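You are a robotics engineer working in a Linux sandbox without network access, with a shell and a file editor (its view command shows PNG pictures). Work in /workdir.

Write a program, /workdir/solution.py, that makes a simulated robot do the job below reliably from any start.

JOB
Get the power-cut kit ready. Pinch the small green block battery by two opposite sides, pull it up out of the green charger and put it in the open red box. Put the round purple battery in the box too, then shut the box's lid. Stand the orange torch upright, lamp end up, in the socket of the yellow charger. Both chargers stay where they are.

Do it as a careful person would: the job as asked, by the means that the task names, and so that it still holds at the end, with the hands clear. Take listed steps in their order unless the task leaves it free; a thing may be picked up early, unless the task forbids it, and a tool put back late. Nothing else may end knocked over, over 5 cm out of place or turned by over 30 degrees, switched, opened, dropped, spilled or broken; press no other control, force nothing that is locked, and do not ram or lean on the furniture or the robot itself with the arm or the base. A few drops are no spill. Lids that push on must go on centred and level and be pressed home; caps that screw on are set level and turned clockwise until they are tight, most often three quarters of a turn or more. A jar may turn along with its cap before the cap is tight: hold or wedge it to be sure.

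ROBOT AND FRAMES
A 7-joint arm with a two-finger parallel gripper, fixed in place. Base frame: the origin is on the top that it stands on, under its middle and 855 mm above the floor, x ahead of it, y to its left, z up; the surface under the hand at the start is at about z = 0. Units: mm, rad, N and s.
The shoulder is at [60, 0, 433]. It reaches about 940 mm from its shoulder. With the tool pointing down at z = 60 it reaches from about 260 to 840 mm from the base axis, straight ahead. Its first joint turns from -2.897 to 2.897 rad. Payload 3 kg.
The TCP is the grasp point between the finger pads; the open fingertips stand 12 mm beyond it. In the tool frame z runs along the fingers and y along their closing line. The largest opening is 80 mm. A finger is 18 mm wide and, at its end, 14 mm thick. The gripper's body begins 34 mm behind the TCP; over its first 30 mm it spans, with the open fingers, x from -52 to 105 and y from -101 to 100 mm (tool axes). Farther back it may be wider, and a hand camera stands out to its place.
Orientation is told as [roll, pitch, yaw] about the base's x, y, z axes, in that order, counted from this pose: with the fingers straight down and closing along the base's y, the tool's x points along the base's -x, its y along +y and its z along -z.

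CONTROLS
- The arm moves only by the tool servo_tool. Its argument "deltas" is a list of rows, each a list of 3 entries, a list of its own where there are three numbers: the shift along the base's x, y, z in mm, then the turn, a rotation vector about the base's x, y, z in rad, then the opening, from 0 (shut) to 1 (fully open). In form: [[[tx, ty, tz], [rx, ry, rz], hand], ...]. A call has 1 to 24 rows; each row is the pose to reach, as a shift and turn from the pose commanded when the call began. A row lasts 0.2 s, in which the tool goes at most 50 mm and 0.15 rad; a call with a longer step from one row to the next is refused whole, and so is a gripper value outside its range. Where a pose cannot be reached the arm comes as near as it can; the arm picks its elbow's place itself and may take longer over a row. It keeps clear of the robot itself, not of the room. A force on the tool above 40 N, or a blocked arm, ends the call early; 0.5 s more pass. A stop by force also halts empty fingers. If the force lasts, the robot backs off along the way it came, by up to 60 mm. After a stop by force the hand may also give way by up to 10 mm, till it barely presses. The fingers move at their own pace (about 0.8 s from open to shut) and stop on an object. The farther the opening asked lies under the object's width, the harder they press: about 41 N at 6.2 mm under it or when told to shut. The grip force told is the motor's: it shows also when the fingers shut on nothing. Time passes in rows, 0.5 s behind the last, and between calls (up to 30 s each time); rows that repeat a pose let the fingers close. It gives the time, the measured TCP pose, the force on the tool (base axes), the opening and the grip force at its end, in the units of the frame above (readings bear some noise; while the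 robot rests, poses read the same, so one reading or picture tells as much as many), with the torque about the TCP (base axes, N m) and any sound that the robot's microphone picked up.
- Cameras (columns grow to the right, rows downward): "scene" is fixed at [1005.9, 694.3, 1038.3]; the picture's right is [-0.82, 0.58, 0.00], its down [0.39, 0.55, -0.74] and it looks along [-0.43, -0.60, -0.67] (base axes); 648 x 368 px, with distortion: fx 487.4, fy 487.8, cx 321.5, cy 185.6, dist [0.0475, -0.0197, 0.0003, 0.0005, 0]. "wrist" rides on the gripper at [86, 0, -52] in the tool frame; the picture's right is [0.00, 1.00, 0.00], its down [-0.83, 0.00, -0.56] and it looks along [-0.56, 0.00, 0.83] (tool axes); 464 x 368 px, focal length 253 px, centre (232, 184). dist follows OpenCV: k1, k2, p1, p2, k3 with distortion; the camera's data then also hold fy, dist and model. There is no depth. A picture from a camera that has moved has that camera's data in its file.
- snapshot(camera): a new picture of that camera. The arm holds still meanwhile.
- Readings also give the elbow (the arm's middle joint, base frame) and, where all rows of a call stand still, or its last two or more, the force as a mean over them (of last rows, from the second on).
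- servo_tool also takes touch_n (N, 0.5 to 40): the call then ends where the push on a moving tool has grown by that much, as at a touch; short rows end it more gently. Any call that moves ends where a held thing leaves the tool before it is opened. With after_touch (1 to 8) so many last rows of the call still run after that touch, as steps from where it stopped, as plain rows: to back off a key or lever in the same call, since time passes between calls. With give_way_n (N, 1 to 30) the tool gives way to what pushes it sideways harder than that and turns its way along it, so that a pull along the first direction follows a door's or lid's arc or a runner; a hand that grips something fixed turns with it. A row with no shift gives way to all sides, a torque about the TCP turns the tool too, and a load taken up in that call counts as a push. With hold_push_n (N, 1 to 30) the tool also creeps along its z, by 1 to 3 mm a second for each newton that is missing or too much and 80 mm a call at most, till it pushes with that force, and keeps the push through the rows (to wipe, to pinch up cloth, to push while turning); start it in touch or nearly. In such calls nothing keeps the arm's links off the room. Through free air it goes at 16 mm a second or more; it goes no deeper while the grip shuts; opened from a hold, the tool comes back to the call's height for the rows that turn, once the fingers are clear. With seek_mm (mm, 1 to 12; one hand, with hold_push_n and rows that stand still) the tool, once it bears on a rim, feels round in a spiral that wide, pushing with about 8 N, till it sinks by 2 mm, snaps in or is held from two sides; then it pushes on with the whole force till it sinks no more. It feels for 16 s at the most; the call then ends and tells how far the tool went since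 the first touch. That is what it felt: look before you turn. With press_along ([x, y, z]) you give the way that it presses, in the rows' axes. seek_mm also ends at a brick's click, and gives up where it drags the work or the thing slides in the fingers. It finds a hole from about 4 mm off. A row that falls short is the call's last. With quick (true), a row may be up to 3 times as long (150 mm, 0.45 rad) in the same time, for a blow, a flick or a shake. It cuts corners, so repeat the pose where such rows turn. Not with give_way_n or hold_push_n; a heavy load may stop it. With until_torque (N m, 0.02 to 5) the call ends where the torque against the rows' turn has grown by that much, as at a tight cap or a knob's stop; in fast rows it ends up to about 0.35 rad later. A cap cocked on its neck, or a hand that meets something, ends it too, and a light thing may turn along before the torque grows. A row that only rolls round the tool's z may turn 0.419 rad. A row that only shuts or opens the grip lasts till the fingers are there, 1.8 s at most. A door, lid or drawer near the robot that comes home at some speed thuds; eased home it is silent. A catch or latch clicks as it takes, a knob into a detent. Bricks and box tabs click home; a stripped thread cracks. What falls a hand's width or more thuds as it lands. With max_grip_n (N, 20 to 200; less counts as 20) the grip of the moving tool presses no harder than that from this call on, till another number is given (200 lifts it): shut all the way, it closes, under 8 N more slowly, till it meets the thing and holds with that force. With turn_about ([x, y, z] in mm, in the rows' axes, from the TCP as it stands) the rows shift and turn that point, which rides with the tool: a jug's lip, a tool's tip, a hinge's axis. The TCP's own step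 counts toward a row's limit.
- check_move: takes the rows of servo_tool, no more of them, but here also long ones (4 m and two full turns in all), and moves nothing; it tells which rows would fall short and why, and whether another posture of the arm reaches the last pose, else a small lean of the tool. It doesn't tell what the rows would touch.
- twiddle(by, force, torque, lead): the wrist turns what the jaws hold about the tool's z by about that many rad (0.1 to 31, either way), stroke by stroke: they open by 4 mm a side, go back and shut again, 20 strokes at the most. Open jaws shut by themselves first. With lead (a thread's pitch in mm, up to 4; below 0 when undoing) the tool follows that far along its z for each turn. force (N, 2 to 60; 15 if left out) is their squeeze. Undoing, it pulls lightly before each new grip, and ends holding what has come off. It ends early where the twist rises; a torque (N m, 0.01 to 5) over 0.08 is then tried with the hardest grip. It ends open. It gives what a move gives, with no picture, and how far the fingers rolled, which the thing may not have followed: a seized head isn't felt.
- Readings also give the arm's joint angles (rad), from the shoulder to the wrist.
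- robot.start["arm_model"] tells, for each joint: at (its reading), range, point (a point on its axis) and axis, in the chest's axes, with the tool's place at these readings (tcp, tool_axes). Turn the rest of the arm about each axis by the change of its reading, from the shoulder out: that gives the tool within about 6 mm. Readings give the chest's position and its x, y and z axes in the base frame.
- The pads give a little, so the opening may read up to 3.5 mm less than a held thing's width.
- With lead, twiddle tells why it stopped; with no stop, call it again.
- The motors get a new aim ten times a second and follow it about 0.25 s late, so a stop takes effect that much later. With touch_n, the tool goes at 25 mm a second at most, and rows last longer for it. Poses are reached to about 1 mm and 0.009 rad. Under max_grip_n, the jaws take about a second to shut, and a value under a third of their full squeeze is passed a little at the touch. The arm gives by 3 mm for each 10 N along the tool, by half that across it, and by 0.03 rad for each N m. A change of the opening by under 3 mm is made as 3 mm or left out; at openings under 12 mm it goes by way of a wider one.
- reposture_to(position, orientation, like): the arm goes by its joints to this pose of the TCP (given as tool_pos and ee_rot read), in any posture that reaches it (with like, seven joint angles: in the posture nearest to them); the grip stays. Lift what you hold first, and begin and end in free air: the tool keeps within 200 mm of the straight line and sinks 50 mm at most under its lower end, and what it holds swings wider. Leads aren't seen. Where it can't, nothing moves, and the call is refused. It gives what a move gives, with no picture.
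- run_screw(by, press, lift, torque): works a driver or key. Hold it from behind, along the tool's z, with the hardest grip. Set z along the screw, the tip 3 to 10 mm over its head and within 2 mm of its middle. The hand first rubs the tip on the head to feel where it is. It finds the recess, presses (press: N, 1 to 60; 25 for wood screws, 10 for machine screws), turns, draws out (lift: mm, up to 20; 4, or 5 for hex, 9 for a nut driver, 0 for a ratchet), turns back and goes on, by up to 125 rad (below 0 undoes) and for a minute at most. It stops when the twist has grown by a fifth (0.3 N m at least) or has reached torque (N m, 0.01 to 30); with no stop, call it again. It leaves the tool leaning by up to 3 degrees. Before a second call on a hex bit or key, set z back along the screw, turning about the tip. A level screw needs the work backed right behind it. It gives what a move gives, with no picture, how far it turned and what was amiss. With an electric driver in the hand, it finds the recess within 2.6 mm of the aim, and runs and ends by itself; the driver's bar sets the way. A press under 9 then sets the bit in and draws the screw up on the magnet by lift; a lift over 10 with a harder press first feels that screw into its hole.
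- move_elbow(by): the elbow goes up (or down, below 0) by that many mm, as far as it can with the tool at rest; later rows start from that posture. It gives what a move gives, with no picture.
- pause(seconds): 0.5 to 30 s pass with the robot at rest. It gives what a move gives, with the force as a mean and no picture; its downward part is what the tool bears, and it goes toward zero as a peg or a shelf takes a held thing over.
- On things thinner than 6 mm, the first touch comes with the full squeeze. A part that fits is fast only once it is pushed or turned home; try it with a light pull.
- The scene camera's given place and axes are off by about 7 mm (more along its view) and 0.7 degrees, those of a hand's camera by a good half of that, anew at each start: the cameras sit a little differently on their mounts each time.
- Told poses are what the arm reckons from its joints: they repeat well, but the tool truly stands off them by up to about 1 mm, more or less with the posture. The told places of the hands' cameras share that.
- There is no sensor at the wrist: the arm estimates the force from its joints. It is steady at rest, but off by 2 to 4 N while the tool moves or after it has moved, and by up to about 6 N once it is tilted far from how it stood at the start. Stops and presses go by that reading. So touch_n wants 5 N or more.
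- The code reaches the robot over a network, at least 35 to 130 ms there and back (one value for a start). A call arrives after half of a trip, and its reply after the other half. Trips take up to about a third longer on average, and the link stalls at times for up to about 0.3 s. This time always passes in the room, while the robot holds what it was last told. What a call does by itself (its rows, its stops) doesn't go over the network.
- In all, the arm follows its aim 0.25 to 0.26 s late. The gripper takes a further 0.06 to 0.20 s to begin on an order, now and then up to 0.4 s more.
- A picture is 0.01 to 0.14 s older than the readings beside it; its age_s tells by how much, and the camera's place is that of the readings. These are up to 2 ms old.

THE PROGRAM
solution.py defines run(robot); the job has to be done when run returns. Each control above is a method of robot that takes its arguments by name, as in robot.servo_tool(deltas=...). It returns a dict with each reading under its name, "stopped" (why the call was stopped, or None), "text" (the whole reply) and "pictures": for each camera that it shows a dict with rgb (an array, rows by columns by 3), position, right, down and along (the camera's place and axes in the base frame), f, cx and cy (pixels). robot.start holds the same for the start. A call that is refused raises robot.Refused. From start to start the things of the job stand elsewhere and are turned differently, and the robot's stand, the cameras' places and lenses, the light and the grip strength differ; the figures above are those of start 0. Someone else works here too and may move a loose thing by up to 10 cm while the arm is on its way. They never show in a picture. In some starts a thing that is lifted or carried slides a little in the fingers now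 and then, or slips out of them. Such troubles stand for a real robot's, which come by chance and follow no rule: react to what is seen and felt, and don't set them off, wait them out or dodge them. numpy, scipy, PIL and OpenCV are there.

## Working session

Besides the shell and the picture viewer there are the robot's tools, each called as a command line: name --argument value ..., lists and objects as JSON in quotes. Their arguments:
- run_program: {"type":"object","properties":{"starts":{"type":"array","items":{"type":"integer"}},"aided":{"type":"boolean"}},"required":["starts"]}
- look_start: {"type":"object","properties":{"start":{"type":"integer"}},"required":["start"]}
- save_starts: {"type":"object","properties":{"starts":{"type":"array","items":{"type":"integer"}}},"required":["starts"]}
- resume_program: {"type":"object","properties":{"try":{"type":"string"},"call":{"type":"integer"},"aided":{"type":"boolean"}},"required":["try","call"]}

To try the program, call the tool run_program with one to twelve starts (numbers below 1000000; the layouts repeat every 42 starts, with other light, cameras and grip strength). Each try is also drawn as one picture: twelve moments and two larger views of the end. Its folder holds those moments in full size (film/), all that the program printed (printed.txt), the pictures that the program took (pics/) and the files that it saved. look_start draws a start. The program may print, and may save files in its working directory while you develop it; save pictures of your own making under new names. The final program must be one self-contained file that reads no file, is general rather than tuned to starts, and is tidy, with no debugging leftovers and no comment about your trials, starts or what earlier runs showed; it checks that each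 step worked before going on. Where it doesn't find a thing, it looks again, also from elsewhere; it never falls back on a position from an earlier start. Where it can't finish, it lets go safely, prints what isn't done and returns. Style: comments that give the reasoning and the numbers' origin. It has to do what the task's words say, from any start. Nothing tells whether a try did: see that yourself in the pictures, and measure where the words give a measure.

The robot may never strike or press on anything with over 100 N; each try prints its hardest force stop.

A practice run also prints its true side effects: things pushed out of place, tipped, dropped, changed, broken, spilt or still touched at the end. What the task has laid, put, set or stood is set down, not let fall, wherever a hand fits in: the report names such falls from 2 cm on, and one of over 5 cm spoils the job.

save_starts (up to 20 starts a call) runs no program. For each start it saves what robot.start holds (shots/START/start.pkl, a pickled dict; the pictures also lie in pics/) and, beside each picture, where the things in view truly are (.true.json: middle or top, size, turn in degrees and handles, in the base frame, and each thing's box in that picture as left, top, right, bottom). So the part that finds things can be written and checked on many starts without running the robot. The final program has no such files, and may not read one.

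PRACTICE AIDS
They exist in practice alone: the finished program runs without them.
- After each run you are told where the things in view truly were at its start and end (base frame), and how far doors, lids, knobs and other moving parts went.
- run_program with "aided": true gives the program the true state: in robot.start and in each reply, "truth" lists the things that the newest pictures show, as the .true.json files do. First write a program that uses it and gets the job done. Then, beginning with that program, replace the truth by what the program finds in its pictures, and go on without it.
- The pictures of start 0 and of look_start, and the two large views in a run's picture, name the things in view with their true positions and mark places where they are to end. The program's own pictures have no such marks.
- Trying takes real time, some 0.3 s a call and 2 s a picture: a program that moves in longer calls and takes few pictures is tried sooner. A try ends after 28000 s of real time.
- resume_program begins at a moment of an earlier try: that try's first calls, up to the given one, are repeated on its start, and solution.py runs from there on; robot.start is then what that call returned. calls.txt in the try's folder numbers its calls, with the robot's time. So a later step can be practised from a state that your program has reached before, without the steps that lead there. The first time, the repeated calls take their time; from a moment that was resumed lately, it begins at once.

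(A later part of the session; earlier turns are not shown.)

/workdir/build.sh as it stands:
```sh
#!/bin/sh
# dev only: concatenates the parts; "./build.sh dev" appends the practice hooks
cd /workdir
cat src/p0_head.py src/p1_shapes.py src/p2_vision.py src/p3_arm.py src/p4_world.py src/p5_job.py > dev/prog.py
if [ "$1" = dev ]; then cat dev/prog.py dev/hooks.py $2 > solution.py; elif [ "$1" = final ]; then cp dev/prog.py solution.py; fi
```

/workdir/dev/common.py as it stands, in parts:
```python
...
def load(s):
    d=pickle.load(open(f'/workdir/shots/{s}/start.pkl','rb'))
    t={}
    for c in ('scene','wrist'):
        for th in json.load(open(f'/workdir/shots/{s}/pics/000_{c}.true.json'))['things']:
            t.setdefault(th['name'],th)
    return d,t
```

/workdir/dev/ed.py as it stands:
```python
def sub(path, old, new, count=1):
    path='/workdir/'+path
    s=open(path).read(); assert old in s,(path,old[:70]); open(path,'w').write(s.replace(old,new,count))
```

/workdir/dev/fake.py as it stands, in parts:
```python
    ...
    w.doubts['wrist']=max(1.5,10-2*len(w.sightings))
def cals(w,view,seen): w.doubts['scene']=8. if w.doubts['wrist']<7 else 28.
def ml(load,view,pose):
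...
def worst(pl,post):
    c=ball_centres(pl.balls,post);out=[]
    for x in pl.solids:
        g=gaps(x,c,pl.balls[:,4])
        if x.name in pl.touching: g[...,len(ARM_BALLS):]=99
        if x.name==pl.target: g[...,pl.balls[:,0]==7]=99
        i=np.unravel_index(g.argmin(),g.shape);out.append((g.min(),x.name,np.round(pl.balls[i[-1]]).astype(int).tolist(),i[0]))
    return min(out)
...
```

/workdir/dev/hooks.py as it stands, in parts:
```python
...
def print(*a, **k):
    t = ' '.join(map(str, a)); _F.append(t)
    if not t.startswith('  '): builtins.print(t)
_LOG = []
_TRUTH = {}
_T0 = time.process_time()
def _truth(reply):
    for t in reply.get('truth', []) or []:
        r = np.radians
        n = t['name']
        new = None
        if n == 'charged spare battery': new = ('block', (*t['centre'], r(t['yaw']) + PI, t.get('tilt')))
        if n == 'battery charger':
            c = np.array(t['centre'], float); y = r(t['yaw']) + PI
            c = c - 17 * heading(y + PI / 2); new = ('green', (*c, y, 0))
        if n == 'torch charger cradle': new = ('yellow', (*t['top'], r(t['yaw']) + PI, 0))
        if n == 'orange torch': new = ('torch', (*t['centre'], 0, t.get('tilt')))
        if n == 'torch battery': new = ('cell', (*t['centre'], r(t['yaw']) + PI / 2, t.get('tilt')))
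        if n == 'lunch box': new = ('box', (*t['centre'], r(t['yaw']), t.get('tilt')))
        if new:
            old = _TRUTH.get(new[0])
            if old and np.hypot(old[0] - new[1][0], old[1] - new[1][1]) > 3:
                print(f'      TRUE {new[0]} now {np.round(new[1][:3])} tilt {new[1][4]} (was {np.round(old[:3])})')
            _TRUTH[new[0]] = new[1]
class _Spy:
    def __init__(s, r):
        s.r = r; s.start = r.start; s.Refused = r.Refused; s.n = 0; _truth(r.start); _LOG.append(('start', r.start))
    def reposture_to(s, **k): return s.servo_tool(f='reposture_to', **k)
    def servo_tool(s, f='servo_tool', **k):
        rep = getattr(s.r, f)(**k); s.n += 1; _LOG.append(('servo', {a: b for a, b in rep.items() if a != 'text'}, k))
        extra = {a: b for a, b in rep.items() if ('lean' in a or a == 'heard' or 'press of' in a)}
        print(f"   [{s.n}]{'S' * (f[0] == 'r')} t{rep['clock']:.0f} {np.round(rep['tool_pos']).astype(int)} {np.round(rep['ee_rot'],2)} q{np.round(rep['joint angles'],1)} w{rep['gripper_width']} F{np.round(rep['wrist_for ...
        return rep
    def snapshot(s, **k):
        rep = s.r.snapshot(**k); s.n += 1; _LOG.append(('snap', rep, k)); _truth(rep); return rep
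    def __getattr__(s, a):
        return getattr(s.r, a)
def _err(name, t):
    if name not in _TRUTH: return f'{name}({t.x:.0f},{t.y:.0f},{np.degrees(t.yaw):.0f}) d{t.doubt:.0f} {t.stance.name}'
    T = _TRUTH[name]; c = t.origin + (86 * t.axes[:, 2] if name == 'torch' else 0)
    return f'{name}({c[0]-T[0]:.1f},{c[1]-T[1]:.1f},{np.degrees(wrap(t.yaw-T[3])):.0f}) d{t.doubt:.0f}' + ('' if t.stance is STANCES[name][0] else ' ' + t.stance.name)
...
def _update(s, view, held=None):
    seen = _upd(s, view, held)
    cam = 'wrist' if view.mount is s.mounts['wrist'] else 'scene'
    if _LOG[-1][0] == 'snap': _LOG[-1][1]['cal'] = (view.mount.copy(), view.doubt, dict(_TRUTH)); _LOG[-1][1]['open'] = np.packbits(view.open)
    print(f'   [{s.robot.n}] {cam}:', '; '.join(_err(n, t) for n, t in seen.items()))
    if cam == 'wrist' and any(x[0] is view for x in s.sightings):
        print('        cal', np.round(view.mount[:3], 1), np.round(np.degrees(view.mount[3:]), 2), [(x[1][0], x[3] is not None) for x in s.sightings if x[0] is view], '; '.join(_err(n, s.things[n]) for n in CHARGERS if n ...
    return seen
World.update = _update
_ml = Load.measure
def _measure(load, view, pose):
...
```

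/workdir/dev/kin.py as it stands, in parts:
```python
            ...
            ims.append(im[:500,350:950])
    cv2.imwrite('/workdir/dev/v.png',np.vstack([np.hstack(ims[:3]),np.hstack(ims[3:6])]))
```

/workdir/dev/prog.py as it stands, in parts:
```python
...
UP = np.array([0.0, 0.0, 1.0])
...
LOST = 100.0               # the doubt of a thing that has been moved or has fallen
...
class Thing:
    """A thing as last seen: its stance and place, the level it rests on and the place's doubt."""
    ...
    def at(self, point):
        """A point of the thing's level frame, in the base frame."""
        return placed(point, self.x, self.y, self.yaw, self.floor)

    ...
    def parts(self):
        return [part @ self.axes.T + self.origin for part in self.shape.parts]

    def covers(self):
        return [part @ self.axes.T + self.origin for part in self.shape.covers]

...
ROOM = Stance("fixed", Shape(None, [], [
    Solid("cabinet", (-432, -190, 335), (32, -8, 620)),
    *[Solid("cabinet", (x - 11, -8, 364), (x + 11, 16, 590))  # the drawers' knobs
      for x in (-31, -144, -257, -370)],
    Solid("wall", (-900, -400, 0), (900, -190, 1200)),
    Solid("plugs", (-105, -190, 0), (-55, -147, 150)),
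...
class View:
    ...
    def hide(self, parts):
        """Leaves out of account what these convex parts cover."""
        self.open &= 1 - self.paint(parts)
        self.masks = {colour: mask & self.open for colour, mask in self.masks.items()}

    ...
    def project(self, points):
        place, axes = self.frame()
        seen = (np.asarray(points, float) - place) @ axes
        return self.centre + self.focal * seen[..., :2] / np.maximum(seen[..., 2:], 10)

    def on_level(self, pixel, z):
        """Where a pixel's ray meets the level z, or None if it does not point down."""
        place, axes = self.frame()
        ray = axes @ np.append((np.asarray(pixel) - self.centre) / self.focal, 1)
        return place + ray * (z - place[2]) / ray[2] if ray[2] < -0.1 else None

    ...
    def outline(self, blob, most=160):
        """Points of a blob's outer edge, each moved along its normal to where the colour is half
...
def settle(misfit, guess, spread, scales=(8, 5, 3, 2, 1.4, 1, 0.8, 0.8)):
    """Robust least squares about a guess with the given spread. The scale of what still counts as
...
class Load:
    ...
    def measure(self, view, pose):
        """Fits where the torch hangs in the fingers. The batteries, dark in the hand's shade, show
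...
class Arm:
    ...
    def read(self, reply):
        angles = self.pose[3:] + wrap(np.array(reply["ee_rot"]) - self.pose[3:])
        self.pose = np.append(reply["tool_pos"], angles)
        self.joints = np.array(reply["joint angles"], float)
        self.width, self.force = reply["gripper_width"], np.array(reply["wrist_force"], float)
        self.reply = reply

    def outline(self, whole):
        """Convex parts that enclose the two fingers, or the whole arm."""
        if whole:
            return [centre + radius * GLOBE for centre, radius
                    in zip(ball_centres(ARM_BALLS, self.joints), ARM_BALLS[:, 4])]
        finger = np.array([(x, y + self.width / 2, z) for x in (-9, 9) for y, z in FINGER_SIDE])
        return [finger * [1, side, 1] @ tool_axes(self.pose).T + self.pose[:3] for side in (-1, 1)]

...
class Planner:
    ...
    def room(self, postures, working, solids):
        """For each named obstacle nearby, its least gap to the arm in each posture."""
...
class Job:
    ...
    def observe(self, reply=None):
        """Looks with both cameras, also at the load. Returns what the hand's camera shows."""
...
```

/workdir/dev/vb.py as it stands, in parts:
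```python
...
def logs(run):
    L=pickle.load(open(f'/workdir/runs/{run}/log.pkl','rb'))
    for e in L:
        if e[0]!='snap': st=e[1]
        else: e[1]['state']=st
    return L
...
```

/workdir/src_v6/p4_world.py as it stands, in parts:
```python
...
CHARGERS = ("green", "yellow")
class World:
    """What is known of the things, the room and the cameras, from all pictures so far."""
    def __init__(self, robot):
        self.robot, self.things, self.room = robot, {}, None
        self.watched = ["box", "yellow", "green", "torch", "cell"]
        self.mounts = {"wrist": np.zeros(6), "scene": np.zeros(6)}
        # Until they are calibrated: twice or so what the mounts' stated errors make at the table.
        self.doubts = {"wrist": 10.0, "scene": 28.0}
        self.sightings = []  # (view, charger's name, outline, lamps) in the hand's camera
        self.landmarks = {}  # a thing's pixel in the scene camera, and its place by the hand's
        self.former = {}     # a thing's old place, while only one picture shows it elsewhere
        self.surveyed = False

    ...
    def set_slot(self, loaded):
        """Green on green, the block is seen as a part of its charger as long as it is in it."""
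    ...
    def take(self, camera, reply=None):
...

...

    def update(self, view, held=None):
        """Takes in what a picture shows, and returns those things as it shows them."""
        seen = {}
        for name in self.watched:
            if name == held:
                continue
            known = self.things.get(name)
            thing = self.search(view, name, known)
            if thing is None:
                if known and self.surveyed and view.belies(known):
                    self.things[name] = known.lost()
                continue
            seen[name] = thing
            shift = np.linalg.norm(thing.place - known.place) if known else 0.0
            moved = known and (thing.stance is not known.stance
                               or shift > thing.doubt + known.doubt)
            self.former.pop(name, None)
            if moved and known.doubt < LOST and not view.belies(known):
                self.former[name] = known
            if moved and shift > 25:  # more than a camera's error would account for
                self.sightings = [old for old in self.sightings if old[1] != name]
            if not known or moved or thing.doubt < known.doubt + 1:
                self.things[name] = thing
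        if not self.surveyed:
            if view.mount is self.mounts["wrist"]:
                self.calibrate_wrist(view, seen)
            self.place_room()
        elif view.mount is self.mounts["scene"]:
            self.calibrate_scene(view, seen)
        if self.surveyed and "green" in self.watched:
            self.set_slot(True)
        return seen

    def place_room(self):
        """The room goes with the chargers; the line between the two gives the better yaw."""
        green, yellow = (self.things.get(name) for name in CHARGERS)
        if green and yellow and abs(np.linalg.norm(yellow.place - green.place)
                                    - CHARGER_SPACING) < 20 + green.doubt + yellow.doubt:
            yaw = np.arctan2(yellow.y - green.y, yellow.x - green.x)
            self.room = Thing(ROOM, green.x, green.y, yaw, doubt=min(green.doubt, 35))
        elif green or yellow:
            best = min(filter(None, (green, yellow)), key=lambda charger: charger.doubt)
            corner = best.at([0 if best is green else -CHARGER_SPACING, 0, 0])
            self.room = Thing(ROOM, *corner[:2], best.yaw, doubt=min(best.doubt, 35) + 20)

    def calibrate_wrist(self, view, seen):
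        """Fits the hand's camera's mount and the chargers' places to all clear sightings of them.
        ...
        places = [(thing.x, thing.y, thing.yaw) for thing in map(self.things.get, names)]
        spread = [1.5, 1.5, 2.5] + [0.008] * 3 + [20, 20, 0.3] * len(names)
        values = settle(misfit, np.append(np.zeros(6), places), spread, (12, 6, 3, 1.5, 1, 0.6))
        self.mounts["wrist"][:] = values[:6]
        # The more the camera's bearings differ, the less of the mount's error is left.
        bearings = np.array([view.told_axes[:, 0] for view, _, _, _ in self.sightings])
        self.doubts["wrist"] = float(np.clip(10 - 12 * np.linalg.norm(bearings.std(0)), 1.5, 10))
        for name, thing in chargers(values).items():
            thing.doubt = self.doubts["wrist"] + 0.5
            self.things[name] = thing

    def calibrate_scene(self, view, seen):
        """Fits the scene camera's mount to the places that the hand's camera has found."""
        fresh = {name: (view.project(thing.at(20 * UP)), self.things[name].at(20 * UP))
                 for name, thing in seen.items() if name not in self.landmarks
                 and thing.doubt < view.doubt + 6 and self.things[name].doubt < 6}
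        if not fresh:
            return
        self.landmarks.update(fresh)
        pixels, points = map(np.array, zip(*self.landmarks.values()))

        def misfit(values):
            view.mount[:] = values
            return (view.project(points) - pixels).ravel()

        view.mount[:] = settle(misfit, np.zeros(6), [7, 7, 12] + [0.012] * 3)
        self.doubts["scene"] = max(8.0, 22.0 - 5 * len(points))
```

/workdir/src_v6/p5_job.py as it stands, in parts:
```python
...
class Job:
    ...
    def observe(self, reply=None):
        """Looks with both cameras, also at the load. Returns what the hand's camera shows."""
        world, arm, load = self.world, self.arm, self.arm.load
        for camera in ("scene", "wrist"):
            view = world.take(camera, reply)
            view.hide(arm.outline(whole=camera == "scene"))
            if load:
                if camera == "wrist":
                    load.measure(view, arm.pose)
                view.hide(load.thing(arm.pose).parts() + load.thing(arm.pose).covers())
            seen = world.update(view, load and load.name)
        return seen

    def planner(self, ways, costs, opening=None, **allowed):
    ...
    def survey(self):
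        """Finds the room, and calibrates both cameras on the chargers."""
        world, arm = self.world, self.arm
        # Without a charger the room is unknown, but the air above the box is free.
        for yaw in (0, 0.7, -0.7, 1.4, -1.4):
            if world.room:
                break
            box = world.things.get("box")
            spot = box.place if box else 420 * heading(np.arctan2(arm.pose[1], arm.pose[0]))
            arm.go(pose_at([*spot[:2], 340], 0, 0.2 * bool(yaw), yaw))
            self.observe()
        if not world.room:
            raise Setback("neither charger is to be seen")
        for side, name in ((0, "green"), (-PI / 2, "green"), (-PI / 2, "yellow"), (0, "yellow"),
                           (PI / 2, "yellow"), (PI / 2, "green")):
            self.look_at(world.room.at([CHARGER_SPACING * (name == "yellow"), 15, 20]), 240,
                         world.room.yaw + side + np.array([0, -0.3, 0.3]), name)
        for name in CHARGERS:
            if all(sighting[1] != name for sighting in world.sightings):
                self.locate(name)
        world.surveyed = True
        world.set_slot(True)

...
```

```bash
cd /workdir; cat > /tmp/e.py <<'EOF'
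import sys; sys.path.insert(0,'/workdir/dev')
from ed import sub
W='src/p4_world.py'
sub(W,'''        self.landmarks = {}  # a thing's pixel in the scene camera, and its place by the hand's
''','''        self.landmarks = []  # (name, pixel in the scene camera, place by the hand's, its doubt)
''')
sub(W,'''    def update(self, view, held=None):
        """Takes in what a picture shows, and returns those things as it shows them."""
        seen = {}
''','''    def take_in(self, scene, wrist, held):
        """Takes in a picture of each camera. Returns the things as the hand's camera shows them."""
        far, near = self.update(scene, held), self.update(wrist, held)
        if not self.surveyed:
            self.calibrate_wrist(wrist, near)
        self.calibrate_scene(scene, far, near)
        if not self.surveyed:
            self.place_room()
        elif "green" in self.watched:
            self.set_slot(True)
        return near

    def sighted(self, name):
        """Whether the hand's camera has had a clear view of a charger."""
        return any(sighting[1] == name for sighting in self.sightings)

    def update(self, view, held):
        """Moves the things to where a picture shows them, unless their places are known better."""
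        seen = {}
''')
sub(W,'''            seen[name] = thing
            shift =''','''            seen[name] = thing
            if view.mount is self.mounts["scene"] and not self.surveyed and self.sighted(name):
                continue  # the room goes by the chargers, and the scene camera may yet be far off
            shift =''')
sub(W,'''        if not self.surveyed:
            if view.mount is self.mounts["wrist"]:
                self.calibrate_wrist(view, seen)
            self.place_room()
        elif view.mount is self.mounts["scene"]:
            self.calibrate_scene(view, seen)
        if self.surveyed and "green" in self.watched:
            self.set_slot(True)
        return seen
''','''        return seen
''')
s=open('/workdir/'+W).read()
i=s.index('    def calibrate_scene(')
s=s[:i]+'''    def calibrate_scene(self, view, far, near):
        """Fits the scene camera's mount to the places that the hand's camera has found. A loose
        thing counts only if both show it at once. What is found during the survey counts less."""
        pixels = {name: view.project(thing.at(20 * UP)) for name, thing in far.items()}
        for name, thing in far.items():
            known = self.things[name]
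            if ((name in near or self.sighted(name)) and known.doubt < 15 and known is not thing
                    and known.stance is thing.stance and thing.doubt < view.doubt + 6):
                doubt = max(known.doubt, 3 if self.surveyed else 12)
                self.landmarks.append((name, pixels[name], known.at(20 * UP), doubt))
        if not self.landmarks:
            return
        names, marks, points, doubts = map(np.array, zip(*self.landmarks))

        def misfit(values):  # a pixel is about 3 mm at the table
            view.mount[:] = values
            return ((view.project(points) - marks) * 3 / doubts[:, None]).ravel()

        view.mount[:] = settle(misfit, np.zeros(6), [7, 7, 12] + [0.012] * 3)
        if doubts.min() < 6:
            self.doubts["scene"] = max(8.0, 22.0 - 5 * len(set(names[doubts < 6])))
        for name, thing in far.items():
            if self.things[name] is thing:
                x, y, _ = view.on_level(pixels[name], thing.floor + 20)
                self.things[name] = Thing(thing.stance, x, y, thing.yaw, thing.floor, thing.doubt)
'''
open('/workdir/'+W,'w').write(s)
J='src/p5_job.py'
sub(J,'''        for camera in ("scene", "wrist"):
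            view = world.take(camera, reply)
            view.hide(arm.outline(whole=camera == "scene"))
            if load:
                if camera == "wrist":
                    load.measure(view, arm.pose)
                view.hide(load.thing(arm.pose).parts() + load.thing(arm.pose).covers())
            seen = world.update(view, load and load.name)
        return seen
''','''        scene, wrist = world.take("scene", reply), world.take("wrist", reply)
        scene.hide(arm.outline(whole=True))
        wrist.hide(arm.outline(whole=False))
        if load:
            load.measure(wrist, arm.pose)
            for view in (scene, wrist):
                view.hide(load.thing(arm.pose).parts() + load.thing(arm.pose).covers())
        return world.take_in(scene, wrist, load and load.name)
''')
sub(J,'''            if all(sighting[1] != name for sighting in world.sightings):
''','''            if not world.sighted(name):
''')
# dev tools
sub('dev/fake.py','def cals(w,view,seen): w.doubts[\'scene\']=8. if w.doubts[\'wrist\']<7 else 28.','def cals(w,view,far,near): w.doubts[\'scene\']=8. if w.surveyed else 28.')
H='dev/hooks.py'
sub(H,'''    if _LOG[-1][0] == 'snap': _LOG[-1][1]['cal'] = (view.mount.copy(), view.doubt, dict(_TRUTH)); _LOG[-1][1]['open'] = np.packbits(view.open)
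    print(f'   [{s.robot.n}] {cam}:', '; '.join(_err(n, t) for n, t in seen.items()))
    if cam == 'wrist' and any(x[0] is view for x in s.sightings):
        print('        cal', np.round(view.mount[:3], 1), np.round(np.degrees(view.mount[3:]), 2), [(x[1][0], x[3] is not None) for x in s.sightings if x[0] is view], '; '.join(_err(n, s.things[n]) for n in CHARGERS if n in s.things))
    return seen
World.update = _update
''','''    back = int(cam == 'scene' and len(_LOG) > 1); entry = _LOG[-1 - back]
    if entry[0] == 'snap': entry[1]['cal'] = (view.mount.copy(), view.doubt, dict(_TRUTH)); entry[1]['open'] = np.packbits(view.open)
    print(f'   [{s.robot.n - back}] {cam}:', '; '.join(_err(n, t) for n, t in seen.items()))
    return seen
World.update = _update
_ti = World.take_in
def _take_in(s, scene, view, held):
    near = _ti(s, scene, view, held)
    if not s.surveyed:
        print('        cal', np.round(view.mount[:3], 1), np.round(np.degrees(view.mount[3:]), 2), [(x[1][0], x[3] is not None) for x in s.sightings if x[0] is view], '; '.join(_err(n, t) for n, t in s.things.items()))
    return near
World.take_in = _take_in
''')
EOF
python /tmp/e.py; ./build.sh; cat dev/common.py; cat dev/t_bench.py; grep -n "update(\|calibrate" dev/*.py | grep -v "^dev/prog"
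```

```text
import pickle, json, numpy as np, cv2, glob, os
def load(s):
    d=pickle.load(open(f'/workdir/shots/{s}/start.pkl','rb'))
    t={}
    for c in ('scene','wrist'):
        for th in json.load(open(f'/workdir/shots/{s}/pics/000_{c}.true.json'))['things']:
            t.setdefault(th['name'],th)
    return d,t
"""stateless benchmark of World.search on logged pictures: python t_bench.py RUNS"""
from vb import *
import collections,os
TN={'torch':'orange torch','cell':'torch battery','block':'charged spare battery','box':'lunch box','yellow':'torch charger cradle','green':'battery charger'}
def truth_things(T,tr,w):
    out={}
    for name in('box','yellow','green','torch','cell','block'):
        if name not in T: continue
        th=true_thing(name,T);t=T[name]
        if name=='box':
            lid=tr.get('second lunch box lid') or w.get('lid');w['lid']=lid
            if lid and lid['centre'][2]<85: th=Thing(BOX_DOWN,th.x,th.y,th.yaw)
        if name=='torch' and t[4]>45: th=None
        if name=='cell' and abs(th.floor-13.5)<1.2: th=Thing(STANCES['cell'][1],th.x,th.y,0)
        if th and name in('torch','cell','block') and not(min(abs(th.floor-f) for f in(0,4.5,13))<1.3): th=None
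        if th and name=='block' and th.floor>10: th=None
        if th: out[name]=th
    return out
C=collections.Counter();step=int(os.environ.get('STEP',1))
for run in sys.argv[1:]:
    L=logs(run);mem={};held=False;bad=[]
    for n,e in enumerate(L):
        if e[0]=='servo' and 'deltas' in e[2]: held=e[2]['deltas'][-1][2]==0 and e[1]['gripper_width']>10 and e[1]['gripper_width']
        if e[0]!='snap' or 'cal' not in e[1] or 'cal' not in e[1]: continue
        v,T,cam=view_of(e);tr={t['name']:t for t in e[1]['truth']};TT=truth_things(T,tr,mem)
        if cam=='scene' and n%3 or 'green' not in TT or 'yellow' not in TT: continue
        w=World(None);w.mounts[cam]=v.mount;w.things=dict(TT);w.place_room();w.surveyed=True
        for name,th in TT.items():
            if held and name==('torch' if 50<held<54 else 'cell' if held>29 else 'block'): continue
            if name=='green' and th.stance is GREEN_EMPTY or name in('cell','block') and TT.get('box') and TT['box'].stance is BOX_DOWN: continue
            sil=v.silhouette(th);whole=np.vstack(th.parts());inpic=v.shows(v.project(whole)).all()
            plain=inpic and sil.sum()>120 and v.masks[th.shape.colour][sil>0].mean()>.6
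            for mode,known in(('track',th),('fresh',Thing(STANCES[name][0],th.x+60,th.y+60,0,0,LOST))):
                f=w.search(v,name,known);C[mode,name,'plain']+=plain
                if f is None:
                    if plain: C[mode,name,'miss']+=1;bad.append(f'{n}:{name}/{mode[0]}{cam[0]} miss')
                    if mode=='track' and v.belies(th): C[mode,name,'belie']+=1;bad.append(f'{n}:{name}/{cam[0]} BELIE')
                    continue
                err=np.hypot(f.x-th.x,f.y-th.y);dy=abs(wrap((f.yaw-th.yaw)*(2 if name in('cell','block') else 1)))/(2 if name in('cell','block') else 1)
                if f.stance.name!=th.stance.name or err>f.doubt+3 or (dy>.25 and f.doubt<9):
                    C[mode,name,'wrong']+=1;bad.append(f'{n}:{name}/{mode[0]}{cam[0]} {f.stance.name if f.stance.name!=th.stance.name else ""} e{err:.0f} y{dy:.1f} d{f.doubt:.0f}')
    print(run,'; '.join(bad)[:int(os.environ.get('W',420))],flush=True)
for m in('track','fresh'): print(m,{n:[int(C[m,n,k]) for k in('plain','miss','wrong','belie')] for n in TN})
dev/fake.py:132:World.take,World.search,World.calibrate_wrist,World.calibrate_scene,Load.measure=take,search,calw,cals,ml
dev/fake_neck.py:130:World.take,World.search,World.calibrate_wrist,World.calibrate_scene,Load.measure=take,search,calw,cals,ml
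dev/hooks.py:48:def _update(s, view, held=None):
dev/t_cal.py:7:    for cam in('scene','wrist'): w.update(w.take(cam,L[0][1]))
dev/t_cal.py:10:        cam=list(e[1]['pictures'])[-1];w.update(w.take(cam,e[1]));T=e[1]['cal'][2];views+=cam=='wrist'
```

```bash
cd /workdir/dev; cat vb.py | head -30; cat > t_replay.py <<'EOF'
"""replays the logged survey pictures through the present World: python t_replay.py RUNS"""
import sys,pickle,io,contextlib
from prog import *
import prog as P
src=open('hooks.py').read()
exec(src[src.index('_TRUTH = {}'):src.index('class _Spy')].replace('time.process_time()','0').replace("print(f'      TRUE","(f'      TRUE"))
def err(name,t):
    if name not in _TRUTH: return 0
    T=_TRUTH[name];c=t.origin+(86*t.axes[:,2] if name=='torch' else 0);return np.hypot(c[0]-T[0],c[1]-T[1])
class R:
    Refused=Exception
    def snapshot(s,camera): return s.q.pop(0)
FAR=[None]
_cs=World.calibrate_scene
def cs(w,v,far,near): FAR[0]=far;_cs(w,v,far,near)
World.calibrate_scene=cs
for run in sys.argv[1:]:
    L=pickle.load(open(f'/workdir/runs/{run}/log.pkl','rb'));_TRUTH.clear()
    obs=[]
    for a,b in zip(L,L[1:]):
        if a[0]=='servo' and 'deltas' in a[2] and a[2]['deltas'][-1][2]==0: break
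        if a[0]==b[0]=='snap' and a[2]['camera']=='scene' and b[2]['camera']=='wrist': obs.append((a[1],b[1]))
    for a,b in obs[:3][::-1]: _truth(a);_truth(b)
    r=R();r.start=L[0][1];_truth(r.start);job=Job(r);w=job.world
    def over(): return max((err(n,t)-t.doubt,n) for n,t in w.things.items() if n!='block' and t.doubt<LOST)
    def roomerr(): 
        g,y=_TRUTH['green'],_TRUTH['yellow'];return np.hypot(w.room.x-g[0],w.room.y-g[1])-w.room.doubt
    out=[f'{max(err(n,t) for n,t in w.things.items()):.0f}/r{roomerr():.0f}'];worst=over();wr=roomerr()
    for k,(a,b) in enumerate(obs):
        if k==6: w.surveyed=True;w.set_slot(True);out.append(f"| g{err('green',w.things['green']):.1f} y{err('yellow',w.things['yellow']):.1f} d{w.doubts['wrist']:.1f} |")
        r.q=[a,b];job.arm.read(b);_truth(a);_truth(b);job.observe();worst=max(worst,over());wr=max(wr,roomerr())
        e=[err(n,t) for n,t in FAR[0].items()];out.append(f'{np.median(e):.0f}' if e else '-')
    print(run.replace('start',''),' '.join(out),f"ds{w.doubts['scene']:.0f} over {worst[0]:.0f} {worst[1]} room {wr:.0f}",flush=True)
EOF
export OMP_NUM_THREADS=1 OPENBLAS_NUM_THREADS=1; R=$(cd ../runs; ls -d 018_* 017_* 015_* 014_*); A=$(echo $R | tr ' ' '\n' | awk 'NR%2'); B=$(echo $R | tr ' ' '\n' | awk 'NR%2==0'); (python t_replay.py $A > r1.txt 2>&1 & python t_replay.py $B > r2.txt 2>&1; wait); cat r1.txt r2.txt | sort
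```

```text
"""vision debug: python vb.py RUN N name -> scores, /tmp/v.png"""
import sys,pickle
from prog import *
np.set_printoptions(suppress=True,linewidth=200,precision=2)
def logs(run):
    L=pickle.load(open(f'/workdir/runs/{run}/log.pkl','rb'))
    for e in L:
        if e[0]!='snap': st=e[1]
        else: e[1]['state']=st
    return L
def view_of(e,mount=None):
    rep=e[1];cam=list(rep['pictures'])[-1];m,d,T=rep.get('cal',(np.zeros(6),10,None))
    v=View(rep['pictures'][cam],m.copy() if mount is None else mount,d)
    if 'open' in rep:
        v.open=np.unpackbits(rep['open'])[:v.open.size].reshape(v.open.shape);v.hide([])
    elif 'state' in rep: v.hide(Arm(type('R',(),{'start':rep['state']})).outline(cam=='scene'))
    return v,T,cam
def true_thing(name,T,loaded=None):
    t=T[name]
    if name=='green':
        b=T.get('block');ld=b is not None and np.hypot(b[0]-t[0],b[1]-t[1])<8 and b[2]<45
        return Thing(GREEN_LOADED if ld else GREEN_EMPTY,t[0],t[1],t[3])
    if name=='torch': return Thing(TORCH_UP,t[0],t[1],0,round(t[2]-86))
    if name=='cell': return Thing(STANCES['cell'][0],t[0],t[1],t[3],round(t[2]-16))
    if name=='block': return Thing(BLOCK_UP,t[0],t[1],t[3],round(t[2]-24.5))
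    return Thing(STANCES[name][0],t[0],t[1],t[3])
if __name__=='__main__':
    L=logs(sys.argv[1]);ims=[]
    for a in sys.argv[2:]:
        n,name=a.split(':');v,T,cam=view_of(L[int(n)])
                                           ~~~~~^^^^^^^^^^
                                           ~~~~~^^^^^^^^^^
              ~~~~~~~~~~~~^^^
              ~~~~~~~~~~~~^^^
    angles = self.pose[3:] + wrap(np.array(reply["ee_rot"]) - self.pose[3:])
    angles = self.pose[3:] + wrap(np.array(reply["ee_rot"]) - self.pose[3:])
    r.q=[a,b];job.arm.read(b);_truth(a);_truth(b);job.observe();worst=max(worst,over());wr=max(wr,roomerr())
    r.q=[a,b];job.arm.read(b);_truth(a);_truth(b);job.observe();worst=max(worst,over());wr=max(wr,roomerr())
  File "/workdir/dev/prog.py", line 807, in read
  File "/workdir/dev/prog.py", line 807, in read
  File "/workdir/dev/t_replay.py", line 31, in <module>
  File "/workdir/dev/t_replay.py", line 31, in <module>
KeyError: 'ee_rot'
KeyError: 'ee_rot'
Traceback (most recent call last):
Traceback (most recent call last):
```

```bash
cd /workdir/dev; sed -i "s/^    obs=\[\]/    obs=[];st=L[0][1]/; s/        if a\[0\]=='servo' and 'deltas'/        if a[0]=='servo': st=a[1]\n        if a[0]=='servo' and 'deltas'/; s/obs.append((a\[1\],b\[1\]))/obs.append((a[1],{**st,**b[1]}))/" t_replay.py
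cat > rp.sh <<'EOF'
export OMP_NUM_THREADS=1 OPENBLAS_NUM_THREADS=1; R=$(cd ../runs; ls -d $@); A=$(echo $R | tr ' ' '\n' | awk 'NR%2'); B=$(echo $R | tr ' ' '\n' | awk 'NR%2==0'); (python t_replay.py $A > r1.txt 2>&1 & python t_replay.py $B > r2.txt 2>&1; wait); cat r1.txt r2.txt | sort
EOF
sh rp.sh '018_*' '017_*' '015_*' '014_*'
```

```text
                  ~~~~^^^^^^^^^^^^^^^^^^^^^^^^^^^^^^^^^^^^^
                  ~~~~^^^^^^^^^^^^^^^^^^^^^^^^^^^^^^^^^^^^^
    L=pickle.load(open(f'/workdir/runs/{run}/log.pkl','rb'));_TRUTH.clear()
    L=pickle.load(open(f'/workdir/runs/{run}/log.pkl','rb'));_TRUTH.clear()
  File "/workdir/dev/t_replay.py", line 18, in <module>
  File "/workdir/dev/t_replay.py", line 18, in <module>
014_15 15/r-23 7 6 5 5 4 4 | g1.1 y1.0 d1.5 | 3 ds12 over 2 torch room -1
014_26 8/r-12 7 5 3 3 2 2 | g0.7 y1.9 d1.5 | 2 ds12 over 1 yellow room -1
014_32 6/r-5 3 3 2 2 2 2 | g2.0 y1.2 d1.5 | 2 ds12 over -0 green room -0
014_8 20/r-9 3 3 2 2 2 1 | g0.4 y0.8 d1.5 | 1 ds17 over 8 cell room -1
015_19 13/r2 10 8 6 4 3 2 | g1.1 y1.3 d1.5 | 2 ds17 over 2 yellow room 2
FileNotFoundError: [Errno 2] No such file or directory: '/workdir/runs/014_start29/log.pkl'
FileNotFoundError: [Errno 2] No such file or directory: '/workdir/runs/015_start21/log.pkl'
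Traceback (most recent call last):
Traceback (most recent call last):
```

```bash
cd /workdir/dev; sed -i "s#^    L=pickle.load#    if not __import__('os').path.exists(f'/workdir/runs/{run}/log.pkl'): continue\n    L=pickle.load#" t_replay.py; sh rp.sh '018_*' '017_*' '015_*' '014_*' '013_*' '012_*'
```

```text
012_11 9/r-2 7 6 4 3 2 2 | g0.7 y2.0 d1.5 | 3 ds12 over 2 yellow room -1
012_13 12/r-2 7 7 6 6 5 5 | g1.5 y1.9 d1.5 | 5 ds12 over 2 yellow room -0
012_6 12/r-0 10 9 7 6 5 4 | g1.5 y2.6 d1.5 | 4 ds8 over 2 yellow room -0
012_9 10/r-12 14 9 7 5 4 2 | g1.4 y2.1 d1.5 | 2 2 2 ds8 over 3 yellow room -1
013_1 5/r-7 3 2 2 2 2 2 | g0.5 y0.5 d1.5 | 2 ds12 over -0 yellow room -1
013_12 9/r-4 3 3 4 3 4 2 | g1.4 y0.5 d1.5 | 2 ds17 over 2 yellow room -0
013_14 3/r-9 2 3 3 2 2 2 | g1.5 y0.7 d1.5 | 2 ds12 over -0 green room -0
013_16 10/r-22 7 5 3 3 3 2 | g1.1 y2.2 d1.5 | 3 ds12 over 2 yellow room -0
013_3 8/r-10 8 6 5 5 4 3 | g0.1 y0.8 d1.5 | 4 2 ds8 over -1 yellow room -2
014_15 15/r-23 7 6 5 5 4 4 | g1.1 y1.0 d1.5 | 3 ds12 over 2 torch room -1
014_26 8/r-12 7 5 3 3 2 2 | g0.7 y1.9 d1.5 | 2 ds12 over 1 yellow room -1
014_32 6/r-5 3 3 2 2 2 2 | g2.0 y1.2 d1.5 | 2 ds12 over -0 green room -0
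014_8 20/r-9 3 3 2 2 2 1 | g0.4 y0.8 d1.5 | 1 ds17 over 8 cell room -1
015_19 13/r2 10 8 6 4 3 2 | g1.1 y1.3 d1.5 | 2 ds17 over 2 yellow room 2
015_20 15/r-25 8 7 6 4 2 2 | g1.1 y1.3 d1.5 | 2 ds8 over 3 cell room -1
015_22 18/r-12 9 5 3 2 1 1 | g0.8 y1.0 d1.5 | 1 2 ds8 over 3 yellow room -1
015_23 10/r-3 7 6 5 4 3 3 | g1.0 y1.2 d1.5 | 3 ds12 over 1 yellow room -1
015_24 16/r2 5 6 6 4 4 3 | g2.2 y2.4 d1.5 | 3 ds12 over 5 yellow room 2
015_25 8/r-23 6 5 3 4 5 3 | g0.2 y1.0 d1.5 | 3 ds17 over 1 yellow room -1
017_27 6/r-20 4 4 3 3 2 2 | g1.7 y1.0 d1.5 | 2 ds12 over 1 cell room -0
017_28 4/r-30 2 3 2 2 2 2 | g2.0 y1.0 d1.5 | 2 ds12 over 1 yellow room 0
017_30 6/r-25 2 3 2 2 4 3 | g1.1 y1.3 d1.5 | 3 3 ds8 over -1 yellow room -1
017_31 7/r-15 6 6 5 4 4 4 | g1.9 y2.2 d1.5 | 4 ds28 over 1 green room 1
017_33 6/r-27 3 2 3 2 3 3 | g1.2 y1.9 d1.5 | 2 ds8 over 0 yellow room 0
017_34 7/r-9 3 3 3 3 2 2 | g0.8 y0.8 d1.5 | 2 ds12 over 3 yellow room -1
017_36 11/r-26 5 5 4 3 3 2 | g1.8 y1.3 d1.5 | 1 ds12 over 3 yellow room -0
017_37 18/r-25 7 8 9 7 6 6 | g1.7 y1.4 d1.5 | 6 2 2 2 2 2 1 2 2 1 1 2 1 1 1 1 1 1 1 1 1 2 2 2 2 1 2 2 2 2 2 2 2 2 2 2 ds8 over 19 yellow room 1
017_38 7/r-29 4 5 4 3 3 3 | g1.3 y0.7 d1.5 | 3 2 ds8 over 2 green room 2
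017_39 14/r-24 6 6 3 2 3 2 | g0.7 y1.6 d1.5 | 2 1 ds8 over 4 yellow room -1
017_40 8/r-27 4 2 3 3 3 4 | g0.7 y1.1 d1.5 | 3 ds12 over 2 yellow room 0
017_41 11/r-3 8 7 4 4 3 3 | g1.5 y1.2 d1.5 | 2 ds17 over 1 yellow room -0
018_0 21/r-7 5 3 3 3 2 1 | g1.3 y1.3 d1.5 | 2 1 ds8 over 13 cell room -1
018_10 9/r-22 8 5 5 4 1 3 | g1.5 y1.3 d1.5 | 3 ds12 over 0 green room 0
018_21 11/r-20 9 5 3 3 3 3 | g1.1 y0.8 d1.5 | 2 2 1 ds8 over 2 yellow room -1
018_28 4/r-30 2 3 2 2 4 2 | g2.0 y1.0 d1.5 | 2 ds12 over 0 yellow room -0
018_37 18/r-25 7 8 9 7 6 6 | g1.8 y1.4 d1.5 | 6 ds8 over 20 yellow room 1
018_40 8/r-27 4 3 3 3 3 4 | g0.8 y1.3 d1.5 | 3 3 ds8 over 3 cell room -0
018_5 7/r-27 7 5 4 3 3 3 | g1.9 y1.0 d1.5 | 3 3 3 3 ds8 over 0 cell room -0
018_7 11/r-24 8 6 6 5 4 4 | g0.9 y0.4 d1.5 | 3 2 3 ds12 over -0 yellow room -1
```

```bash
cd /workdir; cat > /tmp/e.py <<'EOF'
import sys; sys.path.insert(0,'/workdir/dev')
from ed import sub
W='src/p4_world.py'
sub(W,'''    def sighted(self, name):
        """Whether the hand's camera has had a clear view of a charger."""
        return any(sighting[1] == name for sighting in self.sightings)
''','''    def sighted(self, name):
        """How many clear views the hand's camera has had of a charger."""
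        return sum(sighting[1] == name for sighting in self.sightings)
''')
sub(W,'''            thing.doubt = self.doubts["wrist"] + 0.5
''','''            thing.doubt = (self.doubts["wrist"] if self.sighted(name) > 1 else 10) + 0.5
''')
sub(W,'''            self.room = Thing(ROOM, green.x, green.y, yaw, doubt=min(green.doubt, 35))
''','''            doubt = min(0.7 * green.doubt + 0.3 * yellow.doubt, 35)
            self.room = Thing(ROOM, green.x, green.y, yaw, doubt=doubt)
''')
EOF
python /tmp/e.py; ./build.sh; grep -n "" runs/018_start7/trace.txt | sed -n 58,125p | cut -c1-170
```

```text
58:   [46] scene: box(3.7,-5.6,1) d21; yellow(7.5,-0.9,0) d21; torch(4.5,-0.5,0) d21; cell(2.6,-0.2,3) d24
59:   [47] wrist: 
60:   [48] t78 [398 -22 110] [-0.    0.5  -1.58] q[ 0.2  0.4 -0.4  2.6  1.3  0.7  0.2] w26.0 F[ 2. -1. -1.]  
61:   [49] t82 [398 -21  43] [-0.    0.5  -1.59] q[ 0.2  0.6 -0.3  2.5  1.5  0.7  0. ] w26.0 F[ 1. -2. -2.]  the row's line, as far along as the tool got 
62:   [50] t83 [398 -21  43] [-0.01  0.5  -1.6 ] q[ 0.2  0.6 -0.3  2.5  1.5  0.7  0. ] w35.9 F[ 2. -2. -2.]  
63:   [51] t85 [397 -21 111] [-0.01  0.5  -1.6 ] q[ 0.2  0.4 -0.3  2.7  1.3  0.6  0.2] w35.9 F[ 0. -3. -1.]  
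64:   [52] t88 [466 -17 166] [ 0.    0.25 -1.57] q[ 0.4  0.2 -0.4  2.6  0.9  0.5  0.7] w35.9 F[-0. -3.  0.]  
65:   [53] scene: box(4.0,-5.6,1) d21; yellow(4.9,-0.0,8) d21; torch(4.6,-0.4,0) d21; cell(2.6,-0.2,3) d24
66:   [54] wrist: box(-0.1,-1.9,-0) d13; block(1.1,0.2,-0) d4
67:the round battery in the box: the arm finds no free way
68:   [55] t93 [630 -57 305] [-0.    0.59 -0.52] q[ 0.2  0.6 -0.4  1.6  0.4  1.6  0.2] w35.9 F[ 2. -0. -2.]  
69:   [56] t95 [631 -57 158] [ 0.    0.59 -0.52] q[ 0.1  0.8 -0.4  1.6  0.4  1.4  0.1] w35.9 F[ 1.  0. -2.]  
70:   [57] scene: box(3.9,-5.3,1) d21; yellow(-28.3,2.6,-43) d31; torch(4.6,-0.3,0) d21; cell(2.1,0.1,4) d23
71:   [58] wrist: cell(-0.6,-0.3,-1) d2
72:   [59] t98 [631 -57 157] [ 0.    0.59 -0.52] q[ 0.1  0.8 -0.4  1.6  0.4  1.4  0.1] w75.9 F[ 1.  0. -2.]  
73:   [60] t100 [620 -45 158] [ 0.    0.5  -0.06] q[ 0.2  0.8 -0.4  1.7  0.3  1.2 -0.2] w75.9 F[ 2.  1. -1.]  
74:   [61] t101 [620 -45  57] [ 0.    0.5  -0.06] q[ 0.2  1.  -0.3  1.6  0.3  1.1 -0.2] w75.9 F[ 2. -0. -2.]  
75:   [62] scene: box(3.7,-5.1,1) d21; yellow(-25.6,0.2,-41) d34; torch(4.6,-0.2,0) d21; cell(12.0,-2.7,-22) d26
76:   [63] wrist: cell(-0.7,-0.7,-1) d2
77:   [64] t103 [620 -45  58] [ 0.    0.5  -0.06] q[ 0.2  1.  -0.3  1.6  0.3  1.1 -0.2] w75.9 F[ 3. -1. -2.]  
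78:   [65] t106 [598 -45  18] [-0.    0.5  -0.07] q[ 0.2  1.  -0.3  1.7  0.3  1.  -0.2] w75.9 F[ 2.  0. -1.]  
79:   [66] t108 [598 -45  18] [-0.    0.5  -0.07] q[ 0.2  1.  -0.3  1.7  0.3  1.  -0.2] w59.0 F[ 1. -0. -1.]  
80:   [67] t110 [598 -45  52] [-0.    0.5  -0.07] q[ 0.2  0.9 -0.3  1.7  0.3  1.1 -0.2] w59.0 F[ 1.  0. -4.]  
81:   [68] scene: box(4.0,-5.2,1) d21; yellow(5.3,-1.3,-3) d23; torch(4.5,-0.4,0) d21
82:   [69] wrist: 
83:the round battery in the box: the arm finds no free way
84:   [70] t118 [605 -94  55] [-0.    0.5  -0.71] q[ 0.1  0.9 -0.3  1.7  0.6  1.1  0.1] w59.0 F[ 3. -1. -2.]  
85:   [71] t121 [ 612 -146   59] [ 0.    0.5  -1.33] q[-0.   0.9 -0.3  1.8  0.9  1.   0.4] w59.0 F[ 3. -2. -2.]  
86:   [72] t123 [623 -99  47] [-0.    0.5  -1.58] q[ 0.   0.9 -0.3  1.8  1.   0.9  0.5] w59.0 F[ 3. -2. -2.]  
87:   [73] t124 [652 -86  36] [-0.    0.5  -1.58] q[ 0.   1.  -0.3  1.7  1.   0.9  0.6] w59.0 F[ 1. -3. -2.]  
88:      TRUE cell now [651. -82.  35.] tilt 0 (was [592. -45.  50.])
89:   [74] scene: box(3.7,-5.4,1) d21; yellow(-8.9,-3.2,13) d27; torch(4.5,-0.4,0) d21
90:   [75] wrist: 
91:   [76] t126 [652 -87  36] [-0.    0.5  -1.57] q[ 0.   1.  -0.3  1.7  1.   0.9  0.6] w59.0 F[ 1. -2. -1.]  
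92:   [77] t128 [653 -87  18] [-0.    0.5  -1.57] q[ 0.   1.  -0.3  1.7  1.   0.9  0.6] w59.0 F[ 1. -1. -0.]  the row's line, as far along as the tool got 
93:   [78] t129 [652 -87  18] [-0.    0.5  -1.57] q[ 0.   1.  -0.3  1.7  1.   0.9  0.6] w68.9 F[ 1. -1. -1.]  
94:   [79] t131 [652 -86  86] [-0.    0.5  -1.57] q[ 0.   0.8 -0.3  1.8  1.   0.9  0.6] w68.9 F[ 1. -2. -1.]  
95:      TRUE cell now [652. -85.  16.] tilt 9 (was [651. -82.  35.])
96:   [80] scene: box(3.2,-5.3,1) d21; torch(4.5,-0.4,0) d21; cell(5.0,-1.8,4) d21
97:   [81] wrist: cell(-0.5,-0.1,-0) d2
98:   [82] t135 [502   5 321] [ 0.    0.59 -0.52] q[ 0.2  0.2 -0.3  2.1  0.3  1.4  0.3] w68.9 F[ 4.  0. -3.]  
99:   [83] scene: box(0.3,-1.7,1) d16; yellow(4.1,2.3,0) d16; torch(1.5,2.7,0) d16; cell(1.9,0.9,6) d16
100:   [84] wrist: box(0.9,-1.1,0) d3; cell(1.1,-1.5,-0) d3; block(1.1,0.2,-0) d4
101:   [85] t138 [502   5 321] [ 0.    0.59 -0.52] q[ 0.2  0.2 -0.3  2.1  0.3  1.4  0.3] w42.1 F[ 4.  0. -3.]  
102:   [86] t141 [ 623 -142   97] [ 0.    0.35 -0.08] q[ 0.   0.8 -0.3  1.7  0.2  1.  -0.3] w42.1 F[ 1. -0. -0.]  
103:   [87] t142 [638 -97  76] [-0.    0.29 -0.01] q[ 0.1  0.9 -0.3  1.8  0.2  0.9 -0.3] w42.1 F[ 1. -1. -1.]  
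104:   [88] t144 [666 -85  66] [-0.    0.3  -0.01] q[ 0.1  0.9 -0.3  1.6  0.2  0.9 -0.2] w42.1 F[ 1. -1. -1.]  
105:   [89] scene: box(0.4,-1.7,1) d16; yellow(-10.8,0.9,12) d19; torch(1.5,2.6,0) d16; cell(1.6,1.3,6) d17
106:   [90] wrist: cell(-0.7,-0.5,0) d2
107:   [91] t145 [666 -85  66] [-0.   0.3  0. ] q[ 0.1  0.9 -0.3  1.6  0.2  0.9 -0.3] w42.1 F[ 1. -1. -1.]  
108:   [92] t149 [652 -85  18] [0.  0.3 0. ] q[ 0.1  1.  -0.2  1.6  0.2  0.8 -0.3] w42.1 F[ 2. -1. -1.]  
109:   [93] t150 [652 -85  18] [0.  0.3 0. ] q[ 0.1  1.  -0.2  1.6  0.2  0.8 -0.3] w31.2 F[ 2. -1. -1.]  
110:   [94] t152 [651 -85  51] [0.  0.3 0. ] q[ 0.1  0.9 -0.2  1.7  0.2  0.9 -0.3] w31.2 F[ 3. -1. -2.]  
111:   [95] scene: box(0.4,-1.5,1) d12; torch(1.8,2.9,0) d12
112:   [96] wrist: 
113:   [97] t157 [ 598 -170   68] [0.   0.3  0.03] q[ 0.   0.8 -0.3  1.8  0.2  0.8 -0.4] w31.2 F[ 1. -1. -3.]  
114:   [98]S t158 [ 598 -170   68] [0.01 0.3  0.03] q[-0.2  0.8 -0.1  1.8 -0.1  0.8 -0.3] w31.2 F[ 0. -0. -2.]  
115:   [99] t160 [ 467 -132   67] [0.   0.29 0.5 ] q[-0.2  0.6 -0.1  2.4 -0.3  0.4 -0.4] w31.2 F[ 2.  0. -2.]  
116:   [100] t162 [450 -58  69] [-0.    0.3   0.51] q[-0.   0.5 -0.1  2.5 -0.3  0.4 -0.3] w31.2 F[ 1. -0. -2.]  
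117:      TRUE cell now [450. -59.  68.] tilt 9 (was [651. -86.  50.])
118:   [101] scene: box(1.1,-2.1,1) d12; yellow(4.8,2.7,1) d13; torch(1.7,2.6,0) d12
119:   [102] wrist: block(1.1,0.2,-0) d4
120:   [103] t164 [450 -59  69] [0.01 0.3  0.51] q[-0.   0.5 -0.1  2.5 -0.3  0.4 -0.3] w31.2 F[ 1. -0. -2.]  
121:   [104] t168 [451 -59  21] [0.01 0.29 0.51] q[-0.   0.7 -0.1  2.4 -0.3  0.3 -0.3] w31.2 F[ 1. -0.  0.]  the row's line, as far along as the tool got 
122:   [105] t169 [451 -59  21] [0.01 0.3  0.51] q[-0.   0.7 -0.1  2.4 -0.3  0.3 -0.3] w42.1 F[ 2. -1. -1.]  
123:   [106] t171 [450 -59  89] [0.01 0.29 0.51] q[-0.1  0.5 -0.1  2.5 -0.3  0.4 -0.3] w42.1 F[ 2. -1. -0.]  
124:   [107] t174 [526 -93 153] [-0.    0.6   0.52] q[ 0.   0.5 -0.1  2.1 -0.3  1.  -0.4] w42.1 F[ 1. -1. -1.]  
125:   [108] scene: box(0.7,-1.5,1) d12; yellow(4.9,2.2,0) d12; torch(1.8,2.5,0) d12
```

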